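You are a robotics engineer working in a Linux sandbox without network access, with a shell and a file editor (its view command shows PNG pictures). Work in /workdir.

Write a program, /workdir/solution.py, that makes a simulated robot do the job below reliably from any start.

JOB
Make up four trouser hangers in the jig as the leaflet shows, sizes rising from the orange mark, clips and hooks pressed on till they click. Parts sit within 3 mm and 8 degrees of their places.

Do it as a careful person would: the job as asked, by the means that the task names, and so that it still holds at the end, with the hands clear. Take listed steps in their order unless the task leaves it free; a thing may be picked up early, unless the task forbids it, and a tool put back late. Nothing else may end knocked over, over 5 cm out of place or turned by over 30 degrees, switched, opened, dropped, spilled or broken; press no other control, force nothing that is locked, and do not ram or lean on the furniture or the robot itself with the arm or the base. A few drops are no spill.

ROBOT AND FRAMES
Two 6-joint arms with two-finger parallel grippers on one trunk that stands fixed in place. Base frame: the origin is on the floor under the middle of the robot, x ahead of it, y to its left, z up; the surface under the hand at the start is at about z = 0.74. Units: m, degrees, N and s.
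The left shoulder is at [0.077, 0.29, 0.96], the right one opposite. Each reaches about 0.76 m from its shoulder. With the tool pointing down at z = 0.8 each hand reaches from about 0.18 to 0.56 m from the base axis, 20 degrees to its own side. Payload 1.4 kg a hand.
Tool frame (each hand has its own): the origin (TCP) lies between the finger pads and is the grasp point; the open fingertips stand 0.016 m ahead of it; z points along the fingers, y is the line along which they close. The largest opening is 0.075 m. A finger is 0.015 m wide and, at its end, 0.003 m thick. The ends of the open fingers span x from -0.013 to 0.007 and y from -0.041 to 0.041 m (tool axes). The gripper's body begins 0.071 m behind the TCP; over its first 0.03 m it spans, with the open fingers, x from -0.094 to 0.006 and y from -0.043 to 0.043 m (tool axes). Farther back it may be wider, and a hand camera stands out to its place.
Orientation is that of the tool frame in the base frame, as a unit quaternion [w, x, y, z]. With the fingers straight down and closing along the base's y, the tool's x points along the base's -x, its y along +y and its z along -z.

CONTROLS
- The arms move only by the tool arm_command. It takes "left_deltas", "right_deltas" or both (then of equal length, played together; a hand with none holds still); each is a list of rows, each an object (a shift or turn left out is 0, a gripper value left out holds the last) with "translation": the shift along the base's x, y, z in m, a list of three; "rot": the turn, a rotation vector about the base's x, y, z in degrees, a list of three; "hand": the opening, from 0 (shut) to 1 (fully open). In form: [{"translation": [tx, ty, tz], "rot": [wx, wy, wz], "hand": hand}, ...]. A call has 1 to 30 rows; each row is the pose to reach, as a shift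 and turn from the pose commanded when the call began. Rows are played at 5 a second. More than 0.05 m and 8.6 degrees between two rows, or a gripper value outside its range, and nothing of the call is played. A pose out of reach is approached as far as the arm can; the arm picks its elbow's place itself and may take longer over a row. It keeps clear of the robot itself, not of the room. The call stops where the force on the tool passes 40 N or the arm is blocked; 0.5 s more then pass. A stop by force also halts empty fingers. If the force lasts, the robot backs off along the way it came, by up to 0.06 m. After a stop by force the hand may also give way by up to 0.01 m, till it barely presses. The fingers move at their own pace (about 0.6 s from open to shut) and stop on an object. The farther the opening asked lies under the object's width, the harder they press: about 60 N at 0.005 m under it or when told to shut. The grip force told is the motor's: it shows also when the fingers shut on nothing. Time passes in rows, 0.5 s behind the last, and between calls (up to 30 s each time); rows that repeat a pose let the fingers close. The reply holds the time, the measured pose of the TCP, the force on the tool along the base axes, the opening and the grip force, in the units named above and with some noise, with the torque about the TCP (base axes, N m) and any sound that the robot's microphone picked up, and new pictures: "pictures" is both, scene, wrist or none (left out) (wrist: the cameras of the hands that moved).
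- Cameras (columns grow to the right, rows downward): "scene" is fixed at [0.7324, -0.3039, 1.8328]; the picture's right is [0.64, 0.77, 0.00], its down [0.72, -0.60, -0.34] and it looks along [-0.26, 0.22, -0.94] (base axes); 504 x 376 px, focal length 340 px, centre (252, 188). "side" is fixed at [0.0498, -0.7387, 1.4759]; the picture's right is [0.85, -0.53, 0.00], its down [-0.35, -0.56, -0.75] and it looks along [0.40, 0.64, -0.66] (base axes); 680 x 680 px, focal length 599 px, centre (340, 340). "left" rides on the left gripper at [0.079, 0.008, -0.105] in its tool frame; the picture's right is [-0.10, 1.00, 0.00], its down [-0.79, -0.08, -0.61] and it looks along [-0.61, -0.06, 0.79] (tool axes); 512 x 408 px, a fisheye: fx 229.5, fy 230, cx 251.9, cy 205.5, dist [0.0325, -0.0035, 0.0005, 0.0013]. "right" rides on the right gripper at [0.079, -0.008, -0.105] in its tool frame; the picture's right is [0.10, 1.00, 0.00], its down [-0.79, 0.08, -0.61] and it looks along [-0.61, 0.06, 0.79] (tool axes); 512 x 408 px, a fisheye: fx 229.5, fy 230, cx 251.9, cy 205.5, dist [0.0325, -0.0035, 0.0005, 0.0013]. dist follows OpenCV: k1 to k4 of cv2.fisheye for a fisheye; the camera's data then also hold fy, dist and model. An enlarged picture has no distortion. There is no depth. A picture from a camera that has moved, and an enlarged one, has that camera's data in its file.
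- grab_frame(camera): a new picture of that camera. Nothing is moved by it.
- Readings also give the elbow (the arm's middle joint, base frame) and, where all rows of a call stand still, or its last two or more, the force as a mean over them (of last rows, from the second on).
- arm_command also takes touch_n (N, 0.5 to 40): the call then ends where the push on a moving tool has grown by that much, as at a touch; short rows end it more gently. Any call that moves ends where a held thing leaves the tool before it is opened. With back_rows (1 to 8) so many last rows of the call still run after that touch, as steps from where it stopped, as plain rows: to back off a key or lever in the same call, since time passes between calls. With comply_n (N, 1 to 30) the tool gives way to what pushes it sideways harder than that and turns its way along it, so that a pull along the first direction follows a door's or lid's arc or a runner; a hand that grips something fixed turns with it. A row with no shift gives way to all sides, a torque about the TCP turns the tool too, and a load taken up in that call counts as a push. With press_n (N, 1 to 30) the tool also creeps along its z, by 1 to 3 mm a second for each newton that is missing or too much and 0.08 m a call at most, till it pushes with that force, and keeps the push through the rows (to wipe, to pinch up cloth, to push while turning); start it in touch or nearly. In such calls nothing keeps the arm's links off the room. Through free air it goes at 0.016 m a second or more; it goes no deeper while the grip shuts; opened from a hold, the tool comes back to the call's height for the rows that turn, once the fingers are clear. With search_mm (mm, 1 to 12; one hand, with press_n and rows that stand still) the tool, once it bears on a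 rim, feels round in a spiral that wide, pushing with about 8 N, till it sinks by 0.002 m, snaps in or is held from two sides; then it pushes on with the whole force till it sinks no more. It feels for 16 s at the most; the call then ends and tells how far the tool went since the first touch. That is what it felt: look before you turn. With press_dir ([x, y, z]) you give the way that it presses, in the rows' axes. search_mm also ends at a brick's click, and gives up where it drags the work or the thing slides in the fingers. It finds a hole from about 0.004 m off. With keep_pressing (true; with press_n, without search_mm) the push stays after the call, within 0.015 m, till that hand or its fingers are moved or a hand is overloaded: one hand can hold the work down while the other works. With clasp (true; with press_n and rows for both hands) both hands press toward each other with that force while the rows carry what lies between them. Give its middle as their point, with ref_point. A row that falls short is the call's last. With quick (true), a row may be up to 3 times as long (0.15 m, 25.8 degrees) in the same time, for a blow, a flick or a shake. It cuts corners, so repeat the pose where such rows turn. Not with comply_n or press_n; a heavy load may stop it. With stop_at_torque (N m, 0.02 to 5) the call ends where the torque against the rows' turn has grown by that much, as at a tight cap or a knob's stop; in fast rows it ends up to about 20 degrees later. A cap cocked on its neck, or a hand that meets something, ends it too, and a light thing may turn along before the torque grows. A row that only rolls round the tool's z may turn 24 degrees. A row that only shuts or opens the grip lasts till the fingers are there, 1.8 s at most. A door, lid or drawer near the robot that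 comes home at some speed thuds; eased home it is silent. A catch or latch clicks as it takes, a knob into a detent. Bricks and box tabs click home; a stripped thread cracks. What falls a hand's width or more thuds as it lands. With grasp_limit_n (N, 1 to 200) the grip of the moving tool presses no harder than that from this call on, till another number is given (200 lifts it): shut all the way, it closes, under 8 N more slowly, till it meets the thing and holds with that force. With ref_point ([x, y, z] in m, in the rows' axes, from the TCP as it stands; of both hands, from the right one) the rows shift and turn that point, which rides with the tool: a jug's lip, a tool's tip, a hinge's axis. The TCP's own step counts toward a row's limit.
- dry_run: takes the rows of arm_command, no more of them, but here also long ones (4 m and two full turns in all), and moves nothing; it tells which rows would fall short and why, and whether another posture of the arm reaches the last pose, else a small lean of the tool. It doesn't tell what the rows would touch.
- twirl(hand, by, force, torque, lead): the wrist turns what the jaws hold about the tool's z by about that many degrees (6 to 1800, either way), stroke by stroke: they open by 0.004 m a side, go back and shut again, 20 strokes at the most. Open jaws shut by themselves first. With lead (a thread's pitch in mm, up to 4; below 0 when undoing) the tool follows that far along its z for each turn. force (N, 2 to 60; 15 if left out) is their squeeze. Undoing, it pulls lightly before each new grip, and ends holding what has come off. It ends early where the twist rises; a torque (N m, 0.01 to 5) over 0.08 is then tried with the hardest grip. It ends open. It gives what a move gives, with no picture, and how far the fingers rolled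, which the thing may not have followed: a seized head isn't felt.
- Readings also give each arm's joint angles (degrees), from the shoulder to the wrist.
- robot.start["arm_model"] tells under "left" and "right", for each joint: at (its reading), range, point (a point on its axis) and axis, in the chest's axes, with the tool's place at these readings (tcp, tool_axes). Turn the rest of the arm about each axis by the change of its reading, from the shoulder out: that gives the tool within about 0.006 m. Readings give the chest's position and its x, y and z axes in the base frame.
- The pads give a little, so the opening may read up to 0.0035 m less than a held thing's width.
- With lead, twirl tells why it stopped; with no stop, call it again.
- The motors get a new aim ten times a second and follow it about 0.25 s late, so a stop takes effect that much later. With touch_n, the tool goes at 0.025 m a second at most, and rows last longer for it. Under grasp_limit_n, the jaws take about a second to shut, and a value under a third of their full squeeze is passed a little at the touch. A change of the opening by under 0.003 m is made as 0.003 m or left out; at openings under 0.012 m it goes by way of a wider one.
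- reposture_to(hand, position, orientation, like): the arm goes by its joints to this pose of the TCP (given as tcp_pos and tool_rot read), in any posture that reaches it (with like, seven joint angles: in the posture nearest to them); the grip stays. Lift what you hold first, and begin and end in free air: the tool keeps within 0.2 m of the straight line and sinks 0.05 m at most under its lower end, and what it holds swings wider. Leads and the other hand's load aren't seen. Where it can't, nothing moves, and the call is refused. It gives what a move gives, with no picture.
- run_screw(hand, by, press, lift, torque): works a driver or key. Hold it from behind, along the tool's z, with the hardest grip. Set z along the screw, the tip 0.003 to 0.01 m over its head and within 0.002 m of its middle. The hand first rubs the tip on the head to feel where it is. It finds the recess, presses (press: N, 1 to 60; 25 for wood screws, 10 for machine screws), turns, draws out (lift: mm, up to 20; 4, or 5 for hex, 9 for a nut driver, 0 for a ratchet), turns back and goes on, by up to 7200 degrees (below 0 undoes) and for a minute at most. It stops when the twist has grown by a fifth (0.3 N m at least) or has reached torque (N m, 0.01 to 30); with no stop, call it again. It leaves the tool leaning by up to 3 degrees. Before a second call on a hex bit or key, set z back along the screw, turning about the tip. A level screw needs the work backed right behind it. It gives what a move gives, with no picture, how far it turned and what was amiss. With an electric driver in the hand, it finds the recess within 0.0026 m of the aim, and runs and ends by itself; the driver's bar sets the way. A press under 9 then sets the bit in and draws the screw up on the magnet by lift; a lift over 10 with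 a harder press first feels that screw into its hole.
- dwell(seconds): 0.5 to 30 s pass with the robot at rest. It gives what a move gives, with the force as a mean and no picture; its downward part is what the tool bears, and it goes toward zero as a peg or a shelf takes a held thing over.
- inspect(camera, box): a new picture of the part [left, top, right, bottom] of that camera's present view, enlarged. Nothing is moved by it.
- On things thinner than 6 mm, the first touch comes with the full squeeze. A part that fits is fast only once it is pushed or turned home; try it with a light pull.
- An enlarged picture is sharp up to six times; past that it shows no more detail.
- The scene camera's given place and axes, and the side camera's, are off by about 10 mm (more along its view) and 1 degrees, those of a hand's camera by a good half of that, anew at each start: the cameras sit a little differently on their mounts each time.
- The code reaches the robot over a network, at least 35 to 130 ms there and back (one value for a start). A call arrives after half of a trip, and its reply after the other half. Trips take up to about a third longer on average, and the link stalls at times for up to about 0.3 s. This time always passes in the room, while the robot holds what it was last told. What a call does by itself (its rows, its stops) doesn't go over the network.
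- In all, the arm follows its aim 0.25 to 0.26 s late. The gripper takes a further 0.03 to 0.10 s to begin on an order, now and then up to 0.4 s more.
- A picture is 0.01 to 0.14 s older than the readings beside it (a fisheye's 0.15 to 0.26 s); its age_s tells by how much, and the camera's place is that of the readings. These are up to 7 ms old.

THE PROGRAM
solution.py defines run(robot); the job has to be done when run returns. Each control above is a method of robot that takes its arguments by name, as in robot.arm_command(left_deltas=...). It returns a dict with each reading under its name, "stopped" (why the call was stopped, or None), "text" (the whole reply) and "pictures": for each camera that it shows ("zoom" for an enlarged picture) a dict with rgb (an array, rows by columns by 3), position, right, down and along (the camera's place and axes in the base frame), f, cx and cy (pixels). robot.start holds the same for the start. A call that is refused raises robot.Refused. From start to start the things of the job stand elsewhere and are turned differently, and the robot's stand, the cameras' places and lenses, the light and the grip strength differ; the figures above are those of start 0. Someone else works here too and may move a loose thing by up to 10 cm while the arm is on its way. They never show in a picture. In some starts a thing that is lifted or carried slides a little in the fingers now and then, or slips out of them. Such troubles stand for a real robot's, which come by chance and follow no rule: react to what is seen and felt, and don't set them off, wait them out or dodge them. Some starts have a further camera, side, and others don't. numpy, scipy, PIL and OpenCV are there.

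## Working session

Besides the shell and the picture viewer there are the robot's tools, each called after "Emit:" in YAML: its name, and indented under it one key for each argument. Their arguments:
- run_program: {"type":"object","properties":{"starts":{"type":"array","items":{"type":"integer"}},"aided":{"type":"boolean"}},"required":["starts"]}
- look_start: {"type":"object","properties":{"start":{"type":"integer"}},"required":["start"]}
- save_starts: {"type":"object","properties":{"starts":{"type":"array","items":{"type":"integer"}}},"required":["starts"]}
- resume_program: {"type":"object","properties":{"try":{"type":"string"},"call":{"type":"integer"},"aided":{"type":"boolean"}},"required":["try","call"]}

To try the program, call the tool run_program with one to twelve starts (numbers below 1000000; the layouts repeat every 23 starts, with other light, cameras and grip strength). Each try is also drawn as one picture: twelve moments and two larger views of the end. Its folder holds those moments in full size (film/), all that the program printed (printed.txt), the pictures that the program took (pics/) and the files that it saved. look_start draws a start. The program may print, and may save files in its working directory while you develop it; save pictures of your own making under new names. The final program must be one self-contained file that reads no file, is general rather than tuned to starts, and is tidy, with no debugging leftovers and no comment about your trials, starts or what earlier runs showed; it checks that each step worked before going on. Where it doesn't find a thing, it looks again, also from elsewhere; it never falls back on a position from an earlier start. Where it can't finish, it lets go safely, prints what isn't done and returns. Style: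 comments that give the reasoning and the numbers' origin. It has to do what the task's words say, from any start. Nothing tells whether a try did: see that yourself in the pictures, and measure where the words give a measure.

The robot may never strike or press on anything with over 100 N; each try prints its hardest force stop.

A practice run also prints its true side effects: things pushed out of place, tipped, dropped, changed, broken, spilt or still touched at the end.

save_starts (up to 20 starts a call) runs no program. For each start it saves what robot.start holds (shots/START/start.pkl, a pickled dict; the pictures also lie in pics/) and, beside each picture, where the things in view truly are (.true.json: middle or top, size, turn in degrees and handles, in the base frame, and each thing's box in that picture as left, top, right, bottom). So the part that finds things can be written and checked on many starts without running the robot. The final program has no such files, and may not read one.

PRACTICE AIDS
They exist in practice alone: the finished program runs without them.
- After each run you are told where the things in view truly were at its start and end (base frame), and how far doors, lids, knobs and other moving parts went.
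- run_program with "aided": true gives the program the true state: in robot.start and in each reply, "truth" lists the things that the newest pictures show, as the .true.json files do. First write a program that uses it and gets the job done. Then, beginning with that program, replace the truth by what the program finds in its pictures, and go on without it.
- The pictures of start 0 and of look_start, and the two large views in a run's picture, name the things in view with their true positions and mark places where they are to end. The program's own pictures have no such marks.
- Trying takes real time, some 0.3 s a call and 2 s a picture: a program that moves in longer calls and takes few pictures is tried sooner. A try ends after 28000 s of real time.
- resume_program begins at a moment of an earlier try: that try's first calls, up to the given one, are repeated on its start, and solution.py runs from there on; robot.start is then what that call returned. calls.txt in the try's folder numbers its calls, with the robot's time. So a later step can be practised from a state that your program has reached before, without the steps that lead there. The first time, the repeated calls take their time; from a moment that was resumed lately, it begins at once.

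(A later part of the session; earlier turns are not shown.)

```bash
cd /workdir; cat src/job.py src/main.py
```

```text
# ---------------------------------------------------------------- handling the parts
class Lost(Trouble):
    """A part is not where it was thought to be."""

    def __init__(self, part, how):
        super().__init__(f'a {part.kind.name} {how}')
        self.part = part


def refit(view, part):
    """Fit a part within its doubt or, if that is clearly better, within three times as much. Tells whether it is seen."""
    near, far = (Part(part.kind, part.T, part.cov * wider).match(view) for wider in (1, 9))
    winner = far if far.score > max(near.score + 0.05, 0.42) else near
    say('fit', part.kind.name, np.round([100 * near.score, 100 * far.score]), (winner.centre() - part.centre()) * 1000, pose_error(winner.T, part.T)[3:] / DEG, tag=1); shot(view, [winner], None)  #D
    part.score = winner.score
    if part.score > 0.3:
        part.adopt(winner, view)
    return part.score > 0.3


class Handler(Cell):
    def __init__(self, robot):
        super().__init__(robot)
        self.failed = []

    def way_out(self, arm, T, opening, length=0.045):
        """The shift by which an open hand at T gets clear with the most room; it also comes in that way."""
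        space, back, options = self.space(), -T[:3, 2], [(1, 0.02 * UP)]
        level = unit(back * [1, 1, 0] + 0.3 * T[:3, 0] * [1, 1, 0])
        for cost, way in enumerate((unit(UP + back), UP, back, unit(back - T[:3, 0]), unit(level + 0.2 * UP), unit(0.2 * UP - level))):
            end = shifted(T, length * way)
            if arm.ease(end) > 0 and berth(arm.side, arm.posture(end)) > -0.002:
                room = min(space.room(shifted(T, share * length * way), opening) for share in (0.15, 0.3, 0.5, 0.75, 1))
                free = space.gaps(hand_points(end, opening)).min()
                options.append((0.0001 * cost - min(room, 0.002) - 0.1 * min(free, 0.015), length * way))
        return min(options, key=lambda o: o[0])[1]

    def watch(self, arm, part):
        """Refit a part to a new picture of a hand camera, taking the camera's place as right."""
        view = arm.look(apply(part.T, part.shape.corners), 0.012)
        view.screens += self.screens(arm, part)
        return refit(view, part)

    def carried(self, arm):
        arm.load.T = arm.tool() @ inv(arm.held.grip)
        return arm.load

    def check_grip(self, arm, mm=2.0, degrees=4.0):
        """Is the part still in the fingers, and how does it sit?"""
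        part = self.carried(arm)
        part.doubt((mm, 0.5, mm), degrees, arm.tool()[:3, :3], apply(arm.tool(), PINCH))
        if arm.get('finger_gap') < 0.0008:
            arm.load = None
            raise Lost(part, 'has left the fingers')
        if not self.watch(arm, part) or part.score < 0.38:
            self.find_in_fingers(arm, part)
        if part.score < 0.3:
            self.set_down_unseen(arm)
            raise Lost(part, 'could not be made out in the fingers')
        arm.held.grip = inv(part.T) @ arm.tool()

    def find_in_fingers(self, arm, part):
        """Try every way that a part can have swung about the pinch, rolled between the pads or slid down."""
        pinch, axes = apply(arm.tool(), PINCH), arm.tool()[:3, :3]
        about = [axes[:, 1]] + [part.T[:3, :3] @ arm.held.hold.axis] * arm.held.hold.round
        poses = [turned(part.T, rot(axis * angle * DEG), pinch) for axis in about for angle in range(-120, 121, 12)]
        poses += [shifted(part.T, -down * (UP - axes[2, 1] * axes[:, 1])) for down in (0.005, 0.01, 0.015)]
        view = arm.look(np.vstack([apply(T, part.kind.coarse[::9]) for T in poses]), 0.005)
        view.screens += self.screens(arm, part)
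        tries = [Part(part.kind, T) for T in poses]
        for each in tries:
            each.doubt((2.5, 0.7, 2.5), 7, axes, pinch)
            each.match(view)
        winner = max(tries, key=lambda p: p.score)
        say('NOTE swung', round(100 * winner.score), pose_error(winner.T, part.T) * U); shot(view, [winner], 'swung')  #D
        if winner.score > max(part.score + 0.06, 0.38):
            part.adopt(winner, view)

    def set_down_unseen(self, arm):
        """Let go of a part, however it hangs, low over the freest spot of the board."""
        space, options = self.space(), []
        for spot, cost in zip(*free_spots(space, [arm], 0.1)):
            tools = np.concatenate([pose(rz(yaw * DEG) @ DOWN, spot + 0.03 * UP) @ LEANS[6:14] for yaw in range(-90, 91, 30)])
            costs = cost + awkwardness(arm, tools) + np.linalg.norm(tools - arm.tool(), axis=(1, 2))
            options += zip(costs, tools)
        T = next((T for _, T in sorted(options, key=lambda o: o[0]) if space.room(T, 0.04) > 0.004), None)
        if T is None:
            raise Trouble('there is no free spot to lay a part on')
        self.travel(arm, arm.joints_for(shifted(T, 0.08 * UP)))
        with contextlib.suppress(Trouble):
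            arm.line(T, touch_n=8)
        self.let_go(arm, arm.get('finger_gap') + 0.02)

    def close_on(self, part, grasp, T):
        arm = grasp.arm
        arm.line(T)
        arm.settle(T, 0.0011, 2)
        if np.linalg.norm(pose_error(arm.tool(), T)[:3]) > 0.005:
            raise Trouble('the hand did not get to its grasp')
        # A hard squeeze would roll a curved wire over.
        gap = arm.close(13 if grasp.hold.width < 0.005 and grasp.hold.round else 50)
        say('closed', gap, grasp.hold.width, pose_error(arm.tool(), T) * U, arm.get('wrist_force'))  #D
        # The pads give by up to 3.5 mm.
        if not max(grasp.hold.width - 0.0045, 0.0008) < gap < grasp.hold.width + 0.003:
            raise Trouble('the fingers did not close on the part as planned')
        arm.load, arm.held = part, grasp

    def pick(self, part, grasp):
        arm, planned = grasp.arm, part.T
        self.failed.append(grasp)
        self.travel(arm, arm.joints_for(shifted(grasp.T, self.way_out(arm, grasp.T, grasp.opening))), grasp.opening)
        part.doubt((1.5, 1.5, 0.8), 0.7 if part.kind is BARS else 1.5)
        # Seen at a grazing angle, white on white, a part may barely show: then the view from above has to do.
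        if not self.watch(arm, part) and (part.score < 0.15 or part.troubles < 2):
            raise Trouble(f'a {part.kind.name} is not where it was')
        if part.T[:3, 2] @ planned[:3, 2] < 0.95:
            self.failed.pop()
            raise Trouble(f'a {part.kind.name} lies otherwise than was thought')
        moved = part.T @ inv(planned)
        yaw = 0 if grasp.hold.round and abs(planned[2, :3] @ grasp.hold.axis) > 0.9 else math.atan2(moved[1, 0], moved[0, 0])
        self.close_on(part, grasp, pose(rz(yaw) @ grasp.T[:3, :3], apply(moved, grasp.T[:3, 3])))
        arm.line(shifted(arm.tool(), 0.035 * UP))
        self.check_grip(arm, 2, 1.5 if part.kind is BARS else 4)
        self.failed.pop()

    def hand_over(self, giver, step):
        grasp, taker, part = step.grasp, step.grasp.arm, giver.load
        self.failed.append(grasp)
        self.travel(giver, giver.joints_for(step.place @ giver.held.grip))
        self.travel(taker, taker.joints_for(self.carried(giver).T @ backed(grasp.grip, 0.035)), grasp.opening)
        part.doubt(2.5, 2)
        if not self.watch(taker, part) or part.score < 0.36:
            raise Trouble('the part is not seen in the other hand')
        self.close_on(part, grasp, part.T @ grasp.grip)
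        giver.load = None
        giver.grip(giver.held.hold.width + 0.012)
        giver.line(backed(giver.tool(), 0.04))
        self.check_grip(taker)
        self.failed.pop()

    def let_go(self, arm, opening):
        self.carried(arm)
        arm.load = None
        arm.grip(opening)
        with contextlib.suppress(Trouble):
            arm.line(shifted(arm.tool(), self.way_out(arm, arm.tool(), opening)))

    def lay_down(self, arm, step):
        part = arm.load
        self.travel(arm, arm.joints_for(shifted(step.grasp.T, 0.035 * UP)))
        arm.line(step.grasp.T)
        self.let_go(arm, step.grasp.opening)
        part.T = come_to_rest(part.kind, part.T, self.jig)

    def recover(self, trouble):
        """After a step has gone wrong: free the empty hands, see what the others hold, and find what is lost."""
        lost = [trouble.part] if isinstance(trouble, Lost) else []
        for arm in self.arms:
            if arm.load:
                try:
                    self.check_grip(arm)
                except Lost as loss:
                    lost.append(loss.part)
        for arm in self.arms:
            if not arm.load:
                self.back_off(arm)
        for part in lost:
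            self.parts.remove(part)
            self.search(part.centre())

    def back_off(self, arm):
        """Take an empty hand out from among things."""
        other = self.other(arm)
        opening = arm.get('finger_gap') + 0.01 * (arm.get('grip_force') > 5)
        arm.grip(opening)
        if other.load and np.linalg.norm(arm.tool()[:3, 3] - other.tool()[:3, 3]) < 0.15:
            arm.line(backed(arm.tool(), 0.035 if arm.ease(backed(arm.tool(), 0.035)) > 0 else 0))
        elif self.space().gaps(hand_points(arm.tool(), opening)).min() < 0.008:
            arm.line(shifted(arm.tool(), self.way_out(arm, arm.tool(), opening)))


# ---------------------------------------------------------------- the job
class Entry:
    """How a kind of part goes into its seat.

    At `mouth` mm above the seat it would strike a rim if it were off, and at `drop` mm the hand stops lowering it.
    `doubt` is how far off the aim may be and `catch` how much the fit forgives: across and along the bar (mm),
    and about the upright (degrees). It may go in turned by `askew` degrees about the jig's axes.
    The hand that brings it has to be able to `push` with so many newtons.
    """

    def __init__(self, mouth, drop, doubt, catch, askew, push=5):
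        self.mouth, self.drop, self.askew, self.push = mouth / 1000, drop / 1000, np.array(askew) * DEG, push
        self.doubt, self.catch = (np.array(v) * [0.001, 0.001, DEG] for v in (doubt, catch))


BARS.entry = Entry(12, 0, (1.2, 1.5, 1.2), (2, 2, 1), (1, 4, 0))
# The fingers would stand on the bar's bumps, so a clip slides the last 10 mm by itself.
CLIPS.entry = Entry(41, 10, (2.2, 0, 0), (1.8, 9, 9), (5, 2.5, 1.5))
HOOKS.entry = Entry(14, 1.5, (1.3, 1.3, 0), (0.9, 0.9, 90), (2.5, 2.5, 3.5), push=40)
for each in MARKERS:
    each.entry = Entry(17, 2.5, (1.3, 1.3, 0), (1, 1, 90), (3, 3, 0))


class Seat:
    """A place in the jig (mm in its frame), and the part that has been fitted there."""

    def __init__(self, name, kind, jig, place, bar=None):
        self.name, self.kind, self.bar, self.part = name, kind, bar, None
        self.T = jig @ pose(None, np.array(place) / 1000)

    def offset(self, part):
        """How far a part's middle is from its place (m), and by what angle it is turned."""
        T = nearest(self.T @ self.kind.twins, part.T)
        turn = pose_error(part.T, T)[3:] * [1, 1, self.kind not in MARKERS]
        return np.linalg.norm(part.centre() - apply(T, self.kind.centre)), np.linalg.norm(turn)

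    def holds(self, part):
        """The job allows 3 mm and 8 degrees; the pictures add up to 2 mm, and a clip yet to be pressed stands 1 mm high."""
        distance, angle = self.offset(part)
        return distance < 0.005 and angle < 7 * DEG


def seats_of(jig):
    """All seats in the leaflet's order. Within a step the far hanger comes first, as the hands lean toward the robot.

    The orange mark is at the jig's near edge; the sizes are yellow 2Y, green 4Y, blue 6Y and red 8Y.
    """
    slots = {4: 90, 3: 30, 2: -30, 1: -90}
    bars = {n: Seat(f'bar {n}', BARS, jig, (x, 0, 40)) for n, x in slots.items()}
    return [*bars.values(),
            *(Seat(f'{side} clip {n}', CLIPS, jig, (x, y, 17.5), bars[n]) for side, y in (('left', 75), ('right', -75)) for n, x in slots.items()),
            *(Seat(MARKERS[n - 1].name, MARKERS[n - 1], jig, (x, 0, 61), bars[n]) for n, x in slots.items()),
            *(Seat(f'hook {n}', HOOKS, jig, (x, 0, 64), bars[n]) for n, x in slots.items())]


class Job(Handler):
    def __init__(self, robot):
        super().__init__(robot)
        self.seats = []

    def loose(self):
        return [p for p in self.parts if all(p is not seat.part for seat in self.seats)]

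    def route(self, part, seat):
        return Route(self.arms, part.kind, shifted(seat.T, part.kind.entry.drop * UP), self.space(part), self.failed, self.dice)

    def pick_cost(self, part, space):
        return min((g.cost for arm in self.arms for g in best(grasps(arm, part.kind, part.T, space), 4)), default=20)

    def choose(self, seat):
        """The loose part for a seat: one that lies in its way, else the easiest."""
        def cost(part):
            return self.pick_cost(part, self.space(part)) + 2 * part.troubles - 100 * (seat.offset(part)[0] < 0.03)

        for _ in range(3):
            choice = [p for p in self.loose() if p.kind is seat.kind]
            if choice:
                return min(choice, key=cost)
            self.search()
        raise DeadEnd(f'no {seat.kind.name} is to be found')

    def take_up(self, part, seat, must_lay=False):
        """Look at a part and pick it up so that it can go on to its seat."""
        part.troubles += 1
        if not self.examine(part):
            raise Lost(part, 'is not where it was')
        step = self.route(part, seat).first_grasp(part.T, must_lay=must_lay)
        if not step.what:
            raise Trouble(f'no hand can take a {part.kind.name} as it lies')
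        say('route', step.what, round(step.cost, 1), desc(step.grasp))  #D
        self.pick(part, step.grasp)
        part.troubles -= 1
        return step.grasp.arm

    def bring_out(self):
        """Move parts out from behind the jig that could not be reached over the hangers later."""
        for part in self.loose():
            own = [seat for seat in self.seats if seat.kind is part.kind]
            later = Space(self.jig, [Part(seat.kind, seat.T) for seat in self.seats[:self.seats.index(own[-1])]], part)
            cost = self.pick_cost(part, later)
            behind = cost == 20 and abs(apply(inv(self.jig), part.centre())[1]) < 0.2
            if behind or (cost > 4 and self.pick_cost(part, Space(self.jig, [], part)) < cost - 1.5):
                say('=== bring out', part.kind.name, round(cost, 1))  #D
                for _ in range(3):
                    try:
                        arm = self.holder() or self.take_up(part, own[0], must_lay=True)
                        self.put_aside(arm, own[0])
                        break
                    except Trouble as trouble:
                        self.cope(trouble)
                        if part not in self.parts:
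                            break

    def put_aside(self, arm, seat):
        part = arm.load
        step = self.route(part, seat).by_table(arm.held)
        if not step.what:
            self.set_down_unseen(arm)
            raise Lost(part, 'had to be let go anyhow')
        self.lay_down(arm, step)

    def holder(self):
        return next((arm for arm in self.arms if arm.load), None)

    def cope(self, trouble):
        for _ in range(3):
            say('TROUBLE', trouble, tag=2)  #D
            try:
                return self.recover(trouble)
            except Trouble as more:
                trouble = more

    def fill(self, seat):
        """Take step after step, each from what is seen and felt then, until the seat has its part."""
        say('===', seat.name)  #D
        self.failed.clear()
        for _ in range(25):
            try:
                self.advance(seat)
            except Trouble as trouble:
                self.cope(trouble)
            if seat.part:
                return
        raise DeadEnd(f'the {seat.name} could not be fitted')

    def advance(self, seat):
        dump(self, seat)  #D
        arm = self.holder()
        if not arm:
            self.take_up(self.choose(seat), seat)
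        elif arm.load.kind is not seat.kind:
            self.put_aside(arm, next(s for s in self.seats if s.kind is arm.load.kind))
        else:
            step = self.route(arm.load, seat).next_step(arm.held)
            say('step', step.what, round(step.cost, 1), step.what and desc(step.grasp))  #D
            if step.what == 'fit':
                self.fit(arm, seat, step.grasp)
            elif step.what == 'pass':
                self.hand_over(arm, step)
            elif step.what == 'lay':
                self.lay_down(arm, step)
            else:
                self.put_aside(arm, seat)

    def aim(self, arm, seat, place):
        """The tool pose that puts the held part in its seat, turned as `place` is, from pictures taken just above."""
        part = self.carried(arm)
        view = self.sight_jig(arm)
        # What the calibration leaves over, in this posture, is made up for by moving the goal.
        here = arm.camera() @ inv(view.T) if view else np.eye(4)
        self.check_grip(arm, 1, 0.7 if part.kind is BARS else 1.5)
        mouth = apply(seat.T, part.kind.entry.mouth * UP)
        if seat.bar:
            # The marker hides the neck from a hook, but sits on it within 0.4 mm.
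            under = next(s for s in self.seats if s.bar is seat.bar and s.kind in MARKERS) if part.kind is HOOKS else seat.bar
            target = Part(under.kind, here @ under.T)
            target.doubt((0.6, 0.9, 0.4), (0.1, 0.5, 0.15))
            reach = 0.035 if under.kind is BARS else 0.015
            view = arm.look(mouth + [[0, -reach, -0.015], [0, reach, -0.015], [0, 0, 0.005]], 0.012)
            view.screens += self.screens(arm, under.part)
            refit(view, target)
            here = nearest([target.T, target.flipped()], under.T) @ inv(under.T)
        T = pose(place[:3, :3], seat.T[:3, 3] + apply(here, mouth) - mouth) @ arm.held.grip
        if np.linalg.norm(pose_error(T, arm.tool())[3:]) > 3.5 * DEG:
            raise Trouble(f'a {part.kind.name} has turned in the fingers')
        return T

    def thread(self, arm, T):
        """Lower the held part toward the tool pose T. Where it stands on a rim, lift it and try the likeliest spot left."""
        entry, goal = arm.load.kind.entry, T @ inv(arm.held.grip)
        spots = np.vstack([np.zeros(3), self.dice.normal(size=(400, 3)) * 1.3])
        chances = np.exp(-0.5 * (spots ** 2) @ (entry.doubt > 0))
        spots *= entry.doubt

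        def off():
            return pose_error(self.carried(arm).T, goal)

        for attempt in range(6):
            x, y, yaw = spots[np.argmax(chances)]
            aimed = nudged(goal, np.array([x, y, 0, 0, 0, yaw])) @ arm.held.grip
            above = shifted(aimed, (entry.mouth + 0.004) * UP)
            arm.line(above)
            arm.settle(above, entry.catch[0] / 2, 5)
            arm.line(shifted(aimed, entry.mouth * UP))
            tried = off()[[0, 1, 5]]
            arm.line(shifted(aimed, (entry.mouth - 0.008) * UP))
            say('hop', np.array([x * 1000, y * 1000, yaw / DEG]), tried * [1000, 1000, 57], round(1000 * (off()[2] - entry.mouth), 1), arm.get('wrist_force'))  #D
            # On a rim the arm's give lets the reading sink by 2 mm, with some 5 N.
            if off()[2] > entry.mouth - 0.0045 and arm.load.kind in MARKERS and attempt % 2:
                arm.line(shifted(aimed, (entry.mouth - 0.001) * UP))
                arm.feel()
                say('felt', off() * U, arm.get('wrist_force'))  #D
            if off()[2] < entry.mouth - 0.0045:
                arm.line(shifted(aimed, entry.drop * UP))
                say('down', off() * U, arm.get('wrist_force'))  #D
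                if off()[2] < entry.drop + 0.004:
                    return
            arm.line(above)
            chances *= 1 - 0.9 * np.exp(-0.5 * (((spots - tried) / entry.catch) ** 2).sum(1))
        raise Trouble(f'a {arm.load.kind.name} does not go in')

    def fit(self, arm, seat, grasp):
        part, entry, clicks = arm.load, seat.kind.entry, self.link.clicks
        self.failed.append(grasp)
        self.travel(arm, arm.joints_for(shifted(grasp.T, (entry.mouth - entry.drop + 0.012) * UP)))
        self.thread(arm, self.aim(arm, seat, grasp.T @ inv(grasp.grip)))
        for _ in range(3 * (part.kind is HOOKS)):
            if self.link.clicks == clicks:
                arm.press(apply(inv(arm.held.grip), (0, 0, 0.018)))
        self.let_go(arm, grasp.opening)
        part.T = nearest(seat.T @ part.kind.twins, part.T)
        for attempt in range(4 if part.kind is CLIPS else 1):
            if self.link.clicks == clicks:
                self.check_seat(arm, seat, part)
                if part.kind is CLIPS:
                    arm = self.press_clip(arm, seat, attempt)
        if part.kind in (CLIPS, HOOKS) and self.link.clicks <= clicks:
            raise Trouble(f'the {seat.name} has not clicked')
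        seat.part, part.T = part, seat.T

    def check_seat(self, arm, seat, part):
        part.doubt((1.2, 1.5, 1.5), (0.7, 1, 0.5) if part.kind is BARS else (2, 2, 4))
        if not (self.watch(arm, part) and seat.holds(part)) and not self.examine(part):
            raise Lost(part, 'is not in its seat')
        say('seated', np.array(seat.offset(part)) * [1000, 57])  #D
        if not seat.holds(part):
            raise Trouble(f'the {seat.name} is not well seated')

    def press_clip(self, last, seat, attempt):
        """Push a clip home with shut fingertips, which wedge between its two tabs. Tells which arm did it."""
        tip, others = np.array([0.001, 0, 0.016]), Space(self.jig, [s.part for s in self.seats if s.part])
        tools = np.concatenate([pose(rz(yaw * DEG) @ DOWN, apply(seat.T, (0, 0, 0.053))) @ LEANS for yaw in range(-60, 61, 15)])
        tools, options = tools @ pose(None, -tip), []
        for arm in self.arms:
            costs = (awkwardness(arm, tools, 0) + 0.5 * np.abs(tools[:, 0, 1]) + 0.3 * np.linalg.norm(tools - arm.tool(), axis=(1, 2))
                     + 1.5 * (arm is not last) + attempt * self.dice.random(len(tools)))
            options += [(cost, arm, T) for cost, T in zip(costs, tools) if np.isfinite(cost)]
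        for _, arm, T in sorted(options, key=lambda o: o[0]):
            if others.room(T, 0) > 0 and may_push(arm, T, 45):
                break
        else:
            raise Trouble('there is no room to press a clip')
        touching = next(up for up in np.arange(0.015, -0.02, -0.0005)
                        if CLIPS.tree.query(hand_points(inv(seat.T) @ shifted(T, up * UP), 0))[0].min() < 0.0012)
        self.travel(arm, arm.joints_for(shifted(T, (touching + 0.018) * UP)), 0)
        arm.settle(shifted(T, (touching + 0.006) * UP), 0.001)
        arm.line(shifted(T, (touching - 0.001) * UP))
        say('poke', round(touching * 1000, 1), desc(Grasp(arm, CLIPS.holds[0], T, 0, 0, 0)), arm.get('wrist_force'))  #D
        arm.press(tip)
        with contextlib.suppress(Trouble):
            arm.line(shifted(T, (touching + 0.025) * UP))
        return arm

    def make_up(self):
        self.get_ready()
        self.seats = seats_of(self.jig)
        self.bring_out()
        for seat in self.seats:
            self.fill(seat)

    def leave(self):
        """Lay down what is still held and draw both hands back."""
        for arm in self.arms * 2:
            try:
                if arm.load:
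                    self.put_aside(arm, next(s for s in self.seats if s.kind is arm.load.kind))
                self.stand_by(arm)
            except Trouble as trouble:
                print(f'While drawing the {arm.side} hand back: {trouble}.')


def run(robot):
    job = Job(robot)
    try:
        job.make_up()
        print('Four hangers are made up.')
    except (Trouble, DeadEnd) as trouble:
        missing = ', '.join(seat.name for seat in job.seats if not seat.part) or 'all of the job'
        print(f'Stopped, as {trouble}. Not done: {missing}.')
    job.leave()
    final_look(job)  #D
```

```bash
cd /workdir; cat src/arm.py src/cell.py
```

```text
# ---------------------------------------------------------------- cameras and arms
def camera_pose(picture):
    u, _, v = np.linalg.svd(np.array([picture['right'], picture['down'], picture['along']]).T)
    return pose(u @ v, picture['position'])


class Trouble(Exception):
    """A step did not work out."""


class DeadEnd(Exception):
    """The job cannot be finished."""


class Link:
    """The robot, with its newest readings."""

    def __init__(self, robot):
        self.robot, self.read, self.lenses = robot, dict(robot.start), robot.start['pictures']
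        self.clicks = 0

    def call(self, name, **arguments):
        try:
            reply = getattr(self.robot, name)(**arguments)
        except self.robot.Refused as refusal:
            raise Trouble(f'the robot refused a call ({refusal})') from None
        self.read.update(reply)
        # A part snaps as it goes home, and pops if it comes off again.
        heard = ' '.join(line for line in reply['text'].split('\n') if line.startswith('heard'))
        self.clicks += heard.count('snap') + heard.count('click') - heard.count('pop')
        return reply

    def enlarge(self, camera, T, points, margin):
        """A picture of the points and a margin round them, from the camera thought to be at T."""
        lens = self.lenses[camera]
        c = apply(inv(T), np.atleast_2d(points))
        far = np.linalg.norm(c, axis=1)[:, None]
        sideways = np.cross(c, [0, 1, 0]) / far
        c = np.vstack([c + s * margin * d for s in (-1, 1) for d in (sideways, np.cross(c, sideways) / far)])
        if 'dist' in lens:
            r = np.hypot(c[:, 0], c[:, 1]) + 1e-9
            angle = np.minimum(np.arctan2(r, c[:, 2]), 62 * DEG)
            # An enlarged picture is rectified, so the corners of a wide one would take up most of it.
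            flat = np.clip(c[:, :2] * (angle * (1 + lens['dist'][0] * angle ** 2) / r)[:, None], [-0.62, -0.8], [0.62, 0.7])
        else:
            flat = c[:, :2] / c[:, 2:]
        pixels = flat * lens['f'] + [lens['cx'], lens['cy']]
        size = np.array(lens['rgb'].shape[1::-1])
        low = np.clip(np.floor(pixels.min(0)), 0, size - 30)
        high = np.clip(np.ceil(pixels.max(0)), low + 30, size)
        return self.call('inspect', camera=camera, box=[int(v) for v in (*low, *high)])['pictures']['zoom']


class Arm:
    STIFFNESS = np.array([330, 435, 370, 14, 14, 14])
    # Unknowns: camera shift and turn on its mount, joint zeros, sag of four joints, shift of the base.
    DOUBT = np.r_[[0.005] * 3, [0.4 * DEG] * 3, np.array([1.5, 1, 1, 2.5, 2.5, 3]) * DEG,
                  np.array([0.06, 0.15, 0.3, 0.3]) * DEG, 0.02, 0.02, 0.004, 0.7 * DEG, 0.7 * DEG]

    def __init__(self, link, side):
        self.link, self.side = link, side
        self.errors, self.errors_cov = np.zeros(len(self.DOUBT)), np.diag(self.DOUBT ** 2)
        self.nominal_mount = inv(self.reading()[1]) @ camera_pose(link.lenses[side])
        self.load = self.held = self.balance = None

    def get(self, name):
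        return self.link.read[f'{self.side}_{name}']

    def reading(self):
        """Joint angles and tool pose as read. The position is told more finely than the angles."""
        q = joints_of(self.side, self.get('joint angles'))
        return q, pose(fk(self.side, q)[:3, :3], self.get('tcp_pos'))

    def bent(self, q, errors):
        """How far the joints truly are from their readings: a zero error, and sag under the links' weight."""
        points, axes, T = chain(self.side, q)
        centres = np.array([*(points[1:4] + points[2:5]) / 2, apply(T, [-0.044, 0, -0.11])])
        weights = -9.81 * np.array([1.5, 1.0, 0.5, 1.1])
        levers = np.array([weights[j:] @ (centres[j:] - points[j + 1]) for j in range(4)])
        torques = axes[1:5, 0] * levers[:, 1] - axes[1:5, 1] * levers[:, 0]
        return errors[6:12] + np.r_[0, errors[12:16] * torques, 0]

    def footing(self, errors):
        return pose(rot([*errors[19:], 0]), BASE[self.side] + errors[16:19]) @ pose(None, -BASE[self.side])

    def true_pose(self, q, errors=None):
        errors = self.errors if errors is None else errors
        return self.footing(errors) @ fk(self.side, q + self.bent(q, errors))

    def tool(self, errors=None):
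        q, T = self.reading()
        true = self.true_pose(q, errors)
        true[:3, 3] += T[:3, 3] - fk(self.side, q)[:3, 3]
        return true

    def mount(self, errors=None):
        return nudged(self.nominal_mount, (self.errors if errors is None else errors)[:6])

    def camera(self, errors=None):
        return self.tool(errors) @ self.mount(errors)

    def posture(self, T):
        """Roughly the readings at which the tool is at T, for one pose or many."""
        return ik(self.side, shifted(T, -self.errors[16:19])) - self.errors[6:12]

    def ease(self, *poses):
        return np.minimum.reduce([leeway(self.posture(T)) for T in poses])

    def joints_for(self, T):
        """The readings at which the tool truly is at T."""
        true = ik(self.side, inv(self.footing(self.errors)) @ T)
        if leeway(true - self.errors[6:12]) < -3:
            raise Trouble('a pose is out of reach')
        return np.clip(true - self.bent(true - self.errors[6:12], self.errors), LOW, HIGH)

    def slope(self, predict, errors):
        here = predict(errors)
        return np.array([pose_error(predict(errors + d), here) for d in 1e-4 * np.eye(len(errors))]).T / 1e-4

    def learn(self, predict, seen, cov):
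        """Kalman update of the arm's errors from one measured pose."""
        errors = self.errors
        for _ in range(2):
            H = self.slope(predict, errors)
            gain = self.errors_cov @ H.T @ np.linalg.inv(H @ self.errors_cov @ H.T + cov)
            errors = self.errors + gain @ (pose_error(seen, predict(errors)) + H @ (errors - self.errors))
        self.errors, self.errors_cov = errors, self.errors_cov - gain @ H @ self.errors_cov

    def hand_things(self, T):
        half = self.get('finger_gap') / 2
        return [Thing(shape, T @ pose(None, (0, y, 0))) for shape, y in zip([*FINGERS, PALM], (-half, half, 0))]

    def look(self, points, margin, cov=None):
        """A picture is a quarter of a second old, so it only counts if the hand is at rest."""
        for _ in range(3):
            T = self.camera()
            picture = self.link.enlarge(self.side, T, points, margin)
            if np.linalg.norm(pose_error(self.camera(), T) * np.repeat([1, 0.2], 3)) < 0.0007:
                break
            say('NOTE moving', pose_error(self.camera(), T) * U)  #D
            self.link.call('dwell', seconds=0.6)
        view = View(picture, T, spread(1.0, 0.25) if cov is None else cov)
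        view.screens, view.balance = self.hand_things(self.tool()), self.balance
        return view

    def send(self, poses, origin, opening=None, **options):
        """Play poses (as read) as rows, which count from the pose `origin`. Tells what kept the arm back, if anything."""
        hand = {} if opening is None else {'hand': float(np.clip(opening / 0.075, 0, 1))}
        rows = [{'translation': d[:3].tolist(), 'rot': (d[3:] / DEG).tolist(), **hand}
                for d in (pose_error(T, origin) for T in poses)]
        reply = self.link.call('arm_command', **{self.side + '_deltas': rows}, **options)
        return reply['stopped'] or ('a pose is out of reach' if 'out of reach' in reply['text'] else None)

    def follow(self, waypoints, pace=1.0, **options):
        """Go through joint readings, in rows of at most 36 mm and 7 degrees times `pace`, easing in and out."""
        q, origin = self.reading()
        fine = [origin]
        for goal in waypoints:
            n = int(np.abs(goal - q).max() / DEG) + 1
            fine += [fk(self.side, q + (goal - q) * (k + 1) / n) for k in range(n)]
            q = goal
        moves = np.array([pose_error(b, a) for a, b in zip(fine, fine[1:])])
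        cost = np.maximum(np.linalg.norm(moves[:, :3], axis=1) / 0.036, np.linalg.norm(moves[:, 3:], axis=1) / (7 * DEG))
        total = np.r_[0, np.cumsum(cost + 1e-9)]
        n = int(total[-1] / pace) + (3 if total[-1] > 0.15 else 1)
        sizes = np.minimum(1, np.minimum(np.arange(n) + 1, np.arange(n)[::-1] + 0.6) / 2)
        poses = []
        for at in np.cumsum(sizes) / sizes.sum() * total[-1]:
            k = min(np.searchsorted(total, at) - 1, len(moves) - 1)
            poses.append(nudged(fine[k], moves[k] * (at - total[k]) / (total[k + 1] - total[k])))
        poses += poses[-1:] * (1 + (n > 8))
        for k in range(0, len(poses), 30):
            stopped = self.send(poses[k:k + 30], origin, **options)
            origin = poses[k:k + 30][-1]
            if stopped:
                raise Trouble(f'the {self.side} arm was stopped ({stopped})')

    def line(self, T, pace=0.35, **options):
        """Take the tool straight to the true pose T."""
        here = self.tool()
        d = pose_error(T, here)
        n = int(max(np.linalg.norm(d[:3]) / 0.008, np.linalg.norm(d[3:]) / (3 * DEG))) + 1
        waypoints = [self.joints_for(nudged(here, d * (k + 1) / n)) for k in range(n)]
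        self.follow(waypoints, pace, **options)

    def settle(self, T, within, tries=3):
        """Friction leaves the tool a millimetre or two off: send the rest until the readings agree."""
        goal = fk(self.side, self.joints_for(T))
        for _ in range(tries):
            now = self.reading()[1]
            d = pose_error(goal, now)
            if np.linalg.norm(d[:3]) < within and np.linalg.norm(d[3:]) < DEG:
                break
            if self.send([nudged(now, d * np.repeat([0.9, 0.9 if np.linalg.norm(d[3:]) > 0.6 * DEG else 0], 3))], now):
                break

    def grip(self, opening, force=None, rows=1):
        now = self.reading()[1]
        self.send([now] * rows, now, opening, **({} if force is None else {'grasp_limit_n': force}))
        return self.get('finger_gap')

    def close(self, force):
        """Under 8 N the jaws close slowly, so they do not flick a light part away; then they squeeze."""
        self.grip(0, 6)
        return self.grip(0, force, rows=2)

    def feel(self):
        """Let the robot feel round for a hole under the held part. Its own search gets over the joints' friction."""
        now = self.reading()[1]
        self.send([now] * 3, now, press_n=3, search_mm=4, press_dir=[0, 0, -1])

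    def give(self, q, point=(0, 0, 0)):
        """How far each joint's spring gives for each newton with which a point of the tool's frame pushes down."""
        return jacobian(self.side, q, apply(fk(self.side, q), point)).T @ -UP / self.STIFFNESS

    def press(self, point):
        """Push straight down with a point of the tool's frame, ever harder, until something clicks. Tells the force.

        The wrist is so soft that a lower aim alone would swing the fingers sideways. So each joint is sent just as
        far ahead as its spring will give under the force. Play in the joints takes up a third of that again.
        """
        q, origin = self.reading()
        clicks, aims, force = self.link.clicks, [origin], 0
        # The stiffest fit takes about 25 N, and at 40 N the robot stops by itself.
        while self.link.clicks == clicks and len(aims) < 16 and force < 32:
            aim = fk(self.side, q + 4 * len(aims) * self.give(q, point))
            if self.send([aim] * 2, aims[-1]):
                break
            aims.append(aim)
            force = self.get('wrist_force')[2]
            say('press', 4 * len(aims) - 4, (apply(self.reading()[1], point) - apply(origin, point)) * 1000, self.get('wrist_force'))  #D
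        # After a stop the robot has taken the aim back itself.
        if not self.link.read['stopped']:
            self.send(aims[:0:-1] or aims, aims[-1])
        return force

# ---------------------------------------------------------------- moving about and looking
class Cell:
    """The two arms, the fixture and the parts as far as they are known."""

    def __init__(self, robot):
        self.link = Link(robot)
        self.arms = [Arm(self.link, side) for side in ('left', 'right')]
        self.parts, self.jig, self.dice = [], None, np.random.default_rng(0)

    def other(self, arm):
        return self.arms[arm is self.arms[0]]

    def space(self, but=None):
        return Space(self.jig, [p for p in self.parts if all(p is not arm.load for arm in self.arms)], but)

    def screens(self, arm, but=None):
        """What may hide things from an arm's camera, besides its own hand."""
        other = self.other(arm)
        return [Thing(JIG, self.jig), *other.hand_things(other.tool()), *(p for p in self.parts if p is not but)]

    def outline(self, arm, q):
        """Points on an arm's hand and its load in the posture q."""
        T = arm.true_pose(q)
        points = hand_points(T, arm.get('finger_gap'))[::4]
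        return np.vstack([points, apply(T @ inv(arm.held.grip), arm.load.kind.coarse[::3])]) if arm.load else points

    def ways(self, arm, start, goal):
        """Paths to try: the tool goes straight, then in ever higher arches, then by random detours."""
        share = np.linspace(0, 1, int(np.abs(goal - start).max() / (5 * DEG)) + 8)[:, None]
        plain = start + share * (goal - start)
        a, b = fk(arm.side, start)[:3, 3], fk(arm.side, goal)[:3, 3]
        for height in (0, 0.025, 0.05, 0.09, 0.15):
            path = plain.copy()
            for q, aim in zip(path, a + share * (b - a) + height * np.minimum(1, 6 * share * (1 - share)) * UP):
                for _ in range(3):
                    at = fk(arm.side, q)[:3, 3]
                    J = jacobian(arm.side, q, at)[:, :3]
                    q[:3] = np.clip(q[:3] + np.linalg.solve(J.T @ J + 0.004 * np.eye(3), J.T @ (aim - at)), LOW[:3], HIGH[:3])
            yield path
        for size in np.linspace(5, 50, 200) * DEG:
            yield np.clip(plain + np.sin(share * math.pi * [1, 2]) @ (self.dice.normal(size=(2, 6)) * [[size], [size / 3]]), LOW, HIGH)

    def travel(self, arm, goal, opening=None, ask=True):
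        """Take an arm to the posture `goal` on a path that touches nothing. With `ask` the other arm may make way."""
        other, space, start = self.other(arm), self.space(), arm.reading()[0]
        balls, hand = link_centres(other.side, other.reading()[0]), cKDTree(self.outline(other, other.reading()[0]))

        def room(q):
            points, own = self.outline(arm, q), link_centres(arm.side, q)
            return np.array([min(space.gaps(points).min(), space.gaps(own[8:], 0.08).min() - 0.04),
                             min(hand.query(points, distance_upper_bound=0.06)[0].min(), cdist(balls, points).min() - 0.05,
                                 cdist(own, hand.data).min() - 0.05, cdist(balls, own).min() - 0.09),
                             berth(arm.side, q, arm.get('finger_gap'))])

        ends = [(np.minimum(room(q), 1) - 0.002, fk(arm.side, q)[:3, 3]) for q in (start, goal)]

        def clear(q):
            # 18 mm from things, 40 mm from the other arm and 15 mm from the berth, but less near an end that is closer.
            at = fk(arm.side, q)[:3, 3]
            return (room(q) > np.min([[0.018, 0.04, 0.015]] + [gap + 0.15 * np.linalg.norm(at - end) for gap, end in ends], 0)).all()

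        may_ask = ask and not other.load
        ways = [] if may_ask and ends[1][0][1] < 0.05 else self.ways(arm, start, goal)
        for path in itertools.islice(ways, 5 if may_ask else None):
            if all(clear(q) for q in itertools.chain(path[3::4], path, (path[1:] + path[:-1]) / 2)):
                arm.follow(path[1:], opening=opening)
                if np.abs(arm.reading()[0] - goal).max() > 5 * DEG:
                    raise Trouble(f'the {arm.side} arm fell short')
                return
        if not may_ask:
            say('nopath', arm.side, start / DEG, goal / DEG, [gap * 1000 for gap, _ in ends])  #D
            raise Trouble('there is no free path')
        self.stand_by(other, 20 if abs(other.reading()[0][0] - parked(other.side, 20)[0]) > 4 * DEG else 70)
        self.travel(arm, goal, opening, ask=False)

    def stand_by(self, arm, heading=20):
        goal = parked(arm.side, heading)
        if np.abs(arm.reading()[0] - goal).max() > 4 * DEG:
            self.travel(arm, goal, ask=False)

    def viewpoints(self, arm, target, near, far):
        """Reachable tool poses with the target in the hand camera's view, above the fingers, and the rays' slants."""
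        angles = self.dice.uniform([-180, -55, -40], [180, 20, 40], (1500, 3))
        tools = np.tile(np.eye(4), (len(angles), 1, 1))
        tools[:, :3, :3] = Rotation.from_euler('ZYX', angles, degrees=True).as_matrix() @ DOWN
        rays = tools[:, :3, :3] @ ry(-14 * DEG) @ Z
        tools[:, :3, 3] = target - tools[:, :3, :3] @ arm.mount()[:3, 3] - rays * self.dice.uniform(near, far, (len(rays), 1))
        good = (arm.ease(tools) > 6) & (tools[:, 2, 3] > BOARD_TOP + 0.06) & (tools[:, 0, 3] > 0.2)
        return tools[good], np.arccos(-rays[good, 2])

    def measure_mount(self, arm):
        """Where the hand camera sits, from the fingers that it sees at three openings."""
        cov = arm.errors_cov[:6, :6]
        for opening in (0.07, 0.008, 0.03):
            arm.grip(opening, rows=3)
            view = arm.look(apply(arm.tool(), [(0, s * (opening / 2 + 0.008), 0.016) for s in (-1, 1)] + [(0, 0, -0.03)]), 0.012)
            view.T, view.cov, view.screens = arm.mount(), cov + spread(0.3, 0.05), []
            fingers = Shape([np.array(p) + [0, s * opening * 500, 0] for s in (-1, 1) for p in finger_pieces(s)[:2]])
            quality = Fit(view).observe(view, Thing(fingers, np.eye(4)), most=500)
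            arm.errors[:6], cov = pose_error(view.T, arm.nominal_mount), view.cov
            say('mount', arm.side, round(quality, 2), arm.errors[:6] * U)  #D
        arm.errors_cov[:6, :6] = cov

    def sight_jig(self, arm, first=False):
        """Learn the arm's errors from the jig as its camera sees it now."""
        fixture, H = Thing(JIG, self.jig), arm.slope(arm.camera, arm.errors)
        doubt = H @ arm.errors_cov @ H.T + spread(1.2, 0.3)
        view = arm.look(apply(self.jig, box((-0.115, 0.115), (-0.13, 0.13), (0, 0.052))), 0.05 if first else 0.015, 2 * doubt)
        view.screens += self.screens(arm)[1:]
        if first:
            # Centimetres may be missing as yet: the orange strip gives a better beginning.
            view.T = self.jig @ inv(spot_jig(view)[0]) @ view.T
            fixture.cov = spread((6, 6, 10), (3, 3, 2))
            Fit(fixture).observe(view, fixture, need=0.2, most=500)
            view.T, view.cov, fixture.T = self.jig @ inv(fixture.T) @ view.T, spread(4, 1), self.jig
        quality = Fit(view).observe(view, fixture, most=600)
        off = pose_error(view.T, arm.camera())
        say('jig', arm.side, round(quality, 2), off * U, round(off @ np.linalg.solve(doubt + view.cov, off))); shot(view, [fixture], 'jig')  #D
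        if quality < 0.38 or off @ np.linalg.solve(doubt + view.cov, off) > 40:
            return None
        arm.learn(arm.camera, view.T, view.cov + spread(0.45, 0.1))
        return view

    def calibrate(self, arm):
        """Look at the jig from postures that tell most about the arm's errors."""
        def worth(T):
            q = arm.posture(T)
            H = arm.slope(lambda errors: arm.true_pose(q, errors) @ arm.mount(errors), arm.errors)
            return np.linalg.slogdet(H @ arm.errors_cov @ H.T + spread(0.5, 0.12))[1]

        floors, space = [], self.space()
        for _ in range(12):
            tools, slants = self.viewpoints(arm, self.jig[:3, 3], 0.25 if floors else 0.33, 0.38)
            tools = tools[slants < 47 * DEG] if floors else tools[np.argsort(slants)[:20]]
            tools = list(itertools.islice((T for T in tools if T[2, 3] > BOARD_TOP + 0.11 and roomy(space, arm, T)), 15))
            self.travel(arm, arm.posture(max(tools, key=worth) if floors else tools[0]))
            view = self.sight_jig(arm, first=not floors)
            floors += [self.floor_colour(view)] if view else []
            if len(floors) == 6:
                balance = self.floor / np.median(floors, 0)
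                arm.balance = balance / balance[1]
                return self.stand_by(arm)
        raise Trouble('a hand camera does not find the jig')

    def anchor(self, arm):
        """The scene camera's places are off by a centimetre or more: move the map to where this arm finds it."""
        off = np.r_[arm.errors[16:18], 0]
        self.jig, self.scene = shifted(self.jig, -off), shifted(self.scene, -off)
        for part in self.parts:
            part.T = shifted(part.T, -off)
        arm.errors[16:18] = 0

    def get_ready(self):
        for arm in self.arms:
            self.measure_mount(arm)
        self.survey()
        self.calibrate(self.arms[0])
        self.anchor(self.arms[0])
        self.calibrate(self.arms[1])
        self.take_stock()

    def floor_colour(self, view):
        grid = np.linspace(-0.07, 0.07, 9)
        colours = view.sample(view.rgb, view.project(apply(self.jig, box(grid, grid, (0.004,))))) + 1
        return np.median(colours / colours[:, 1:2], 0)

    def scene_pictures(self):
        """The scene camera's whole view and enlarged tiles of the table, each about 0.36 m wide."""
        whole = self.link.call('grab_frame', camera='scene')['pictures']['scene']
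        view = View(whole, camera_pose(whole))
        centre = (spot_jig(view)[0] if self.jig is None else self.jig)[:3, 3]
        pixels = view.project(centre + box(np.arange(-0.27, 0.24, 0.01), np.arange(-0.51, 0.52, 0.01), (0,)))
        pixels = pixels[view.inside(pixels, 0)]
        size = (0.36 * view.f / np.linalg.norm(view.T[:3, 3] - centre) * np.array([1, 0.75])).astype(int)
        first = pixels.min(0).astype(int)
        corners = np.minimum(first + np.unique(((pixels - first) // size).astype(int), axis=0) * size, view.size - size)
        return [whole] + [self.link.call('inspect', camera='scene', box=[*c.tolist(), *(c + size).tolist()])['pictures']['zoom']
                          for c in corners]

    def survey(self):
        """Find the fixture and the parts with the scene camera, the arms being out of the way."""
        for arm in self.arms:
            arm.follow([parked(arm.side, 70)])
        pictures = self.scene_pictures()

        def top_view(jig, half, pixel):
            return from_above([View(p, self.scene) for p in pictures], jig @ pose(None, (-0.02, 0, 0)), half, pixel)

        self.scene = camera_pose(pictures[0])
        rough = spot_jig(View(pictures[0], self.scene))[0]
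        ray = 0.015 * np.r_[rough[:3, 3] - self.scene[:3, 3], 0, 0, 0]
        fixture = Thing(JIG, rough, spread((3, 4, 1), 1.3) + np.outer(ray, ray))
        top = top_view(rough, (0.22, 0.47), 0.001)
        for cov in (fixture.cov, spread(1, 0.2)):
            fixture.cov = cov
            quality = Fit(fixture).observe(top, fixture, need=0.2, most=700)
            say('fixture', round(quality, 2), pose_error(fixture.T, rough) * U)  #D
        # The fixture is level: whatever tilt it shows is the camera's.
        self.jig = levelled(pose(fixture.T[:3, :3], rough[:3, 3]), BOARD_TOP)
        self.scene = self.jig @ inv(fixture.T) @ self.scene
        top = top_view(self.jig, (0.26, 0.52), 0.0008)
        top.balance = table_balance(top, self.jig)
        self.floor = self.floor_colour(top) * top.balance
        found = find_parts(top, self.jig, KINDS, top.covered)
        self.parts = [p for kind in KINDS for p in [p for p in found if p.kind is kind][:kind.count]]
        say('survey', ' '.join(p.kind.name[:2] + '%d' % (100 * p.score) for p in self.parts)); shot(top, self.parts + [Thing(JIG, self.jig)], 'survey')  #D

    def look_down(self, target, radius):
        """A hand camera's picture of a round patch, from as straight above as an arm gets, and that arm."""
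        space, options = self.space(), []
        for arm in self.arms:
            near = max(0.19, 2.2 * radius)
            tools, slants = self.viewpoints(arm, target, near, near + 0.1)
            costs = (4 * slants ** 2 + 0.25 * np.abs(arm.posture(tools) - arm.reading()[0]).max(1)
                     + 4 * np.linalg.norm(tools[:, :3, 3] - target, axis=1))
            options += [(costs[k], arm, tools[k]) for k in itertools.islice((k for k in np.argsort(costs) if roomy(space, arm, tools[k])), 1)]
        if not options:
            raise Trouble('no hand camera gets a view of a place')
        _, arm, T = min(options, key=lambda o: o[0])
        other = self.other(arm)
        sight = np.linspace(target, apply(T, arm.mount()[:3, 3]), 8)
        if cdist(sight, np.vstack([self.outline(other, other.reading()[0]), link_centres(other.side, other.reading()[0])])).min() < radius + 0.03:
            self.stand_by(other)
        self.travel(arm, arm.posture(T), 0.06)
        return arm.look(target + np.array(lathe([(radius, 0)], 8)), 0.005), arm

    def finds_in(self, view, centre, radius, kinds, most):
        """Loose parts that a hand camera's picture may show round a point."""
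        top = from_above([view], pose(None, (*centre[:2], BOARD_TOP)), (radius + 0.01,) * 2, 0.0008)
        coarse = top.ground[::4, ::4]
        behind_hand = view.hidden(coarse.reshape(-1, 3)).reshape(coarse.shape[:2]).astype(np.uint8)
        top.balance, top.screens = view.balance, view.screens
        allowed = top.covered & (cv2.resize(cv2.dilate(behind_hand, None), top.covered.shape[::-1]) == 0)
        return find_parts(top, self.jig, kinds, allowed & ~on_leaflet(self.jig, top.ground), most)

    def is_known(self, part, but=None):
        return any(p.kind is part.kind and p is not but and np.linalg.norm(p.centre() - part.centre()) < 0.012
                   and overlap(part, p) > 0.5 for p in self.parts)

    def examine(self, part):
        """Look at a loose part from close by and settle how it lies. Tells whether it is there."""
        kind, centre = part.kind, part.centre()
        radius = np.linalg.norm(kind.coarse - kind.centre, axis=1).max() + 0.025
        view, arm = self.look_down(centre, radius)
        tries = [Part(kind, part.T)] + [p for p in self.finds_in(view, centre, radius, [kind], 4) if np.linalg.norm(p.centre() - centre) < 0.03]
        if kind is CLIPS:
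            tries += [Part(kind, p.flipped()) for p in tries]
        if kind in MARKERS:
            tries = [Part(kind, p.T if p.T[:3, 2] @ part.T[:3, 2] > 0 else p.flipped()) for p in tries]
        view.screens += self.screens(arm, part)
        for each in tries:
            each.doubt((2, 2, 1.5), (2, 2, 1) if kind is BARS else 4)
            each.score = each.match(view).score * (not self.is_known(each, part))
        winner = max(tries, key=lambda p: p.score + 0.03 * (p is tries[0]))
        # A part does not hover: if it seems to, by a little, the camera is lower than was thought.
        points = apply(winner.T, kind.coarse)
        hover = (points[:, 2] - ground(self.jig, points)).min()
        winner.T = shifted(winner.T, -hover * (0 < hover < 0.005) * UP)
        say('examine', kind.name, np.round([100 * p.score for p in tries]), (winner.centre() - centre) * 1000, 'at', apply(inv(self.jig), winner.centre()) * 1000, winner.T[2, :3], round(hover * 1000, 1)); shot(view, [winner], 'exam')  #D
        part.adopt(winner, view)
        return part.score > 0.38

    def lacking(self):
        return [kind for kind in KINDS if sum(p.kind is kind for p in self.parts) < kind.count]

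    def search(self, near=None):
        """Go over the table with the hand cameras until no part is missing, beginning at a point or along the edges."""
        spots = apply(self.jig, box((-0.19, 0.15, -0.02), np.linspace(-0.425, 0.425, 6), (0,)))
        if near is not None:
            spots = sorted([np.r_[near[:2], BOARD_TOP], *spots], key=lambda spot: np.linalg.norm(spot - near))
        for spot in spots:
            if not self.lacking():
                return
            radius = 0.17 if BARS in self.lacking() else 0.135
            for part in self.finds_in(self.look_down(spot, radius)[0], spot, radius, self.lacking(), 10):
                if part.score > 0.38 and part.kind in self.lacking() and not self.is_known(part):
                    say('candidate', part.kind.name, round(part.score, 2))  #D
                    if self.examine(part):
                        self.parts.append(part)

    def take_stock(self):
        """Have a close look at what the scene camera left in doubt, and search for what it did not show."""
        for part in [p for p in self.parts if p.score < 0.5]:
            if not self.examine(part):
                self.parts.remove(part)
        self.search()


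def roomy(space, arm, T):
    return space.gaps(hand_points(T, 0.06)[::4], 0.04).min() > 0.03 and berth(arm.side, arm.posture(T), 0.06) > 0.03


def parked(side, heading):
    """A posture with the hand drawn in above the table, swung outward by `heading` degrees."""
    return np.array([heading if side == 'left' else -heading, 15, 85, 75, 0, 0]) * DEG
```

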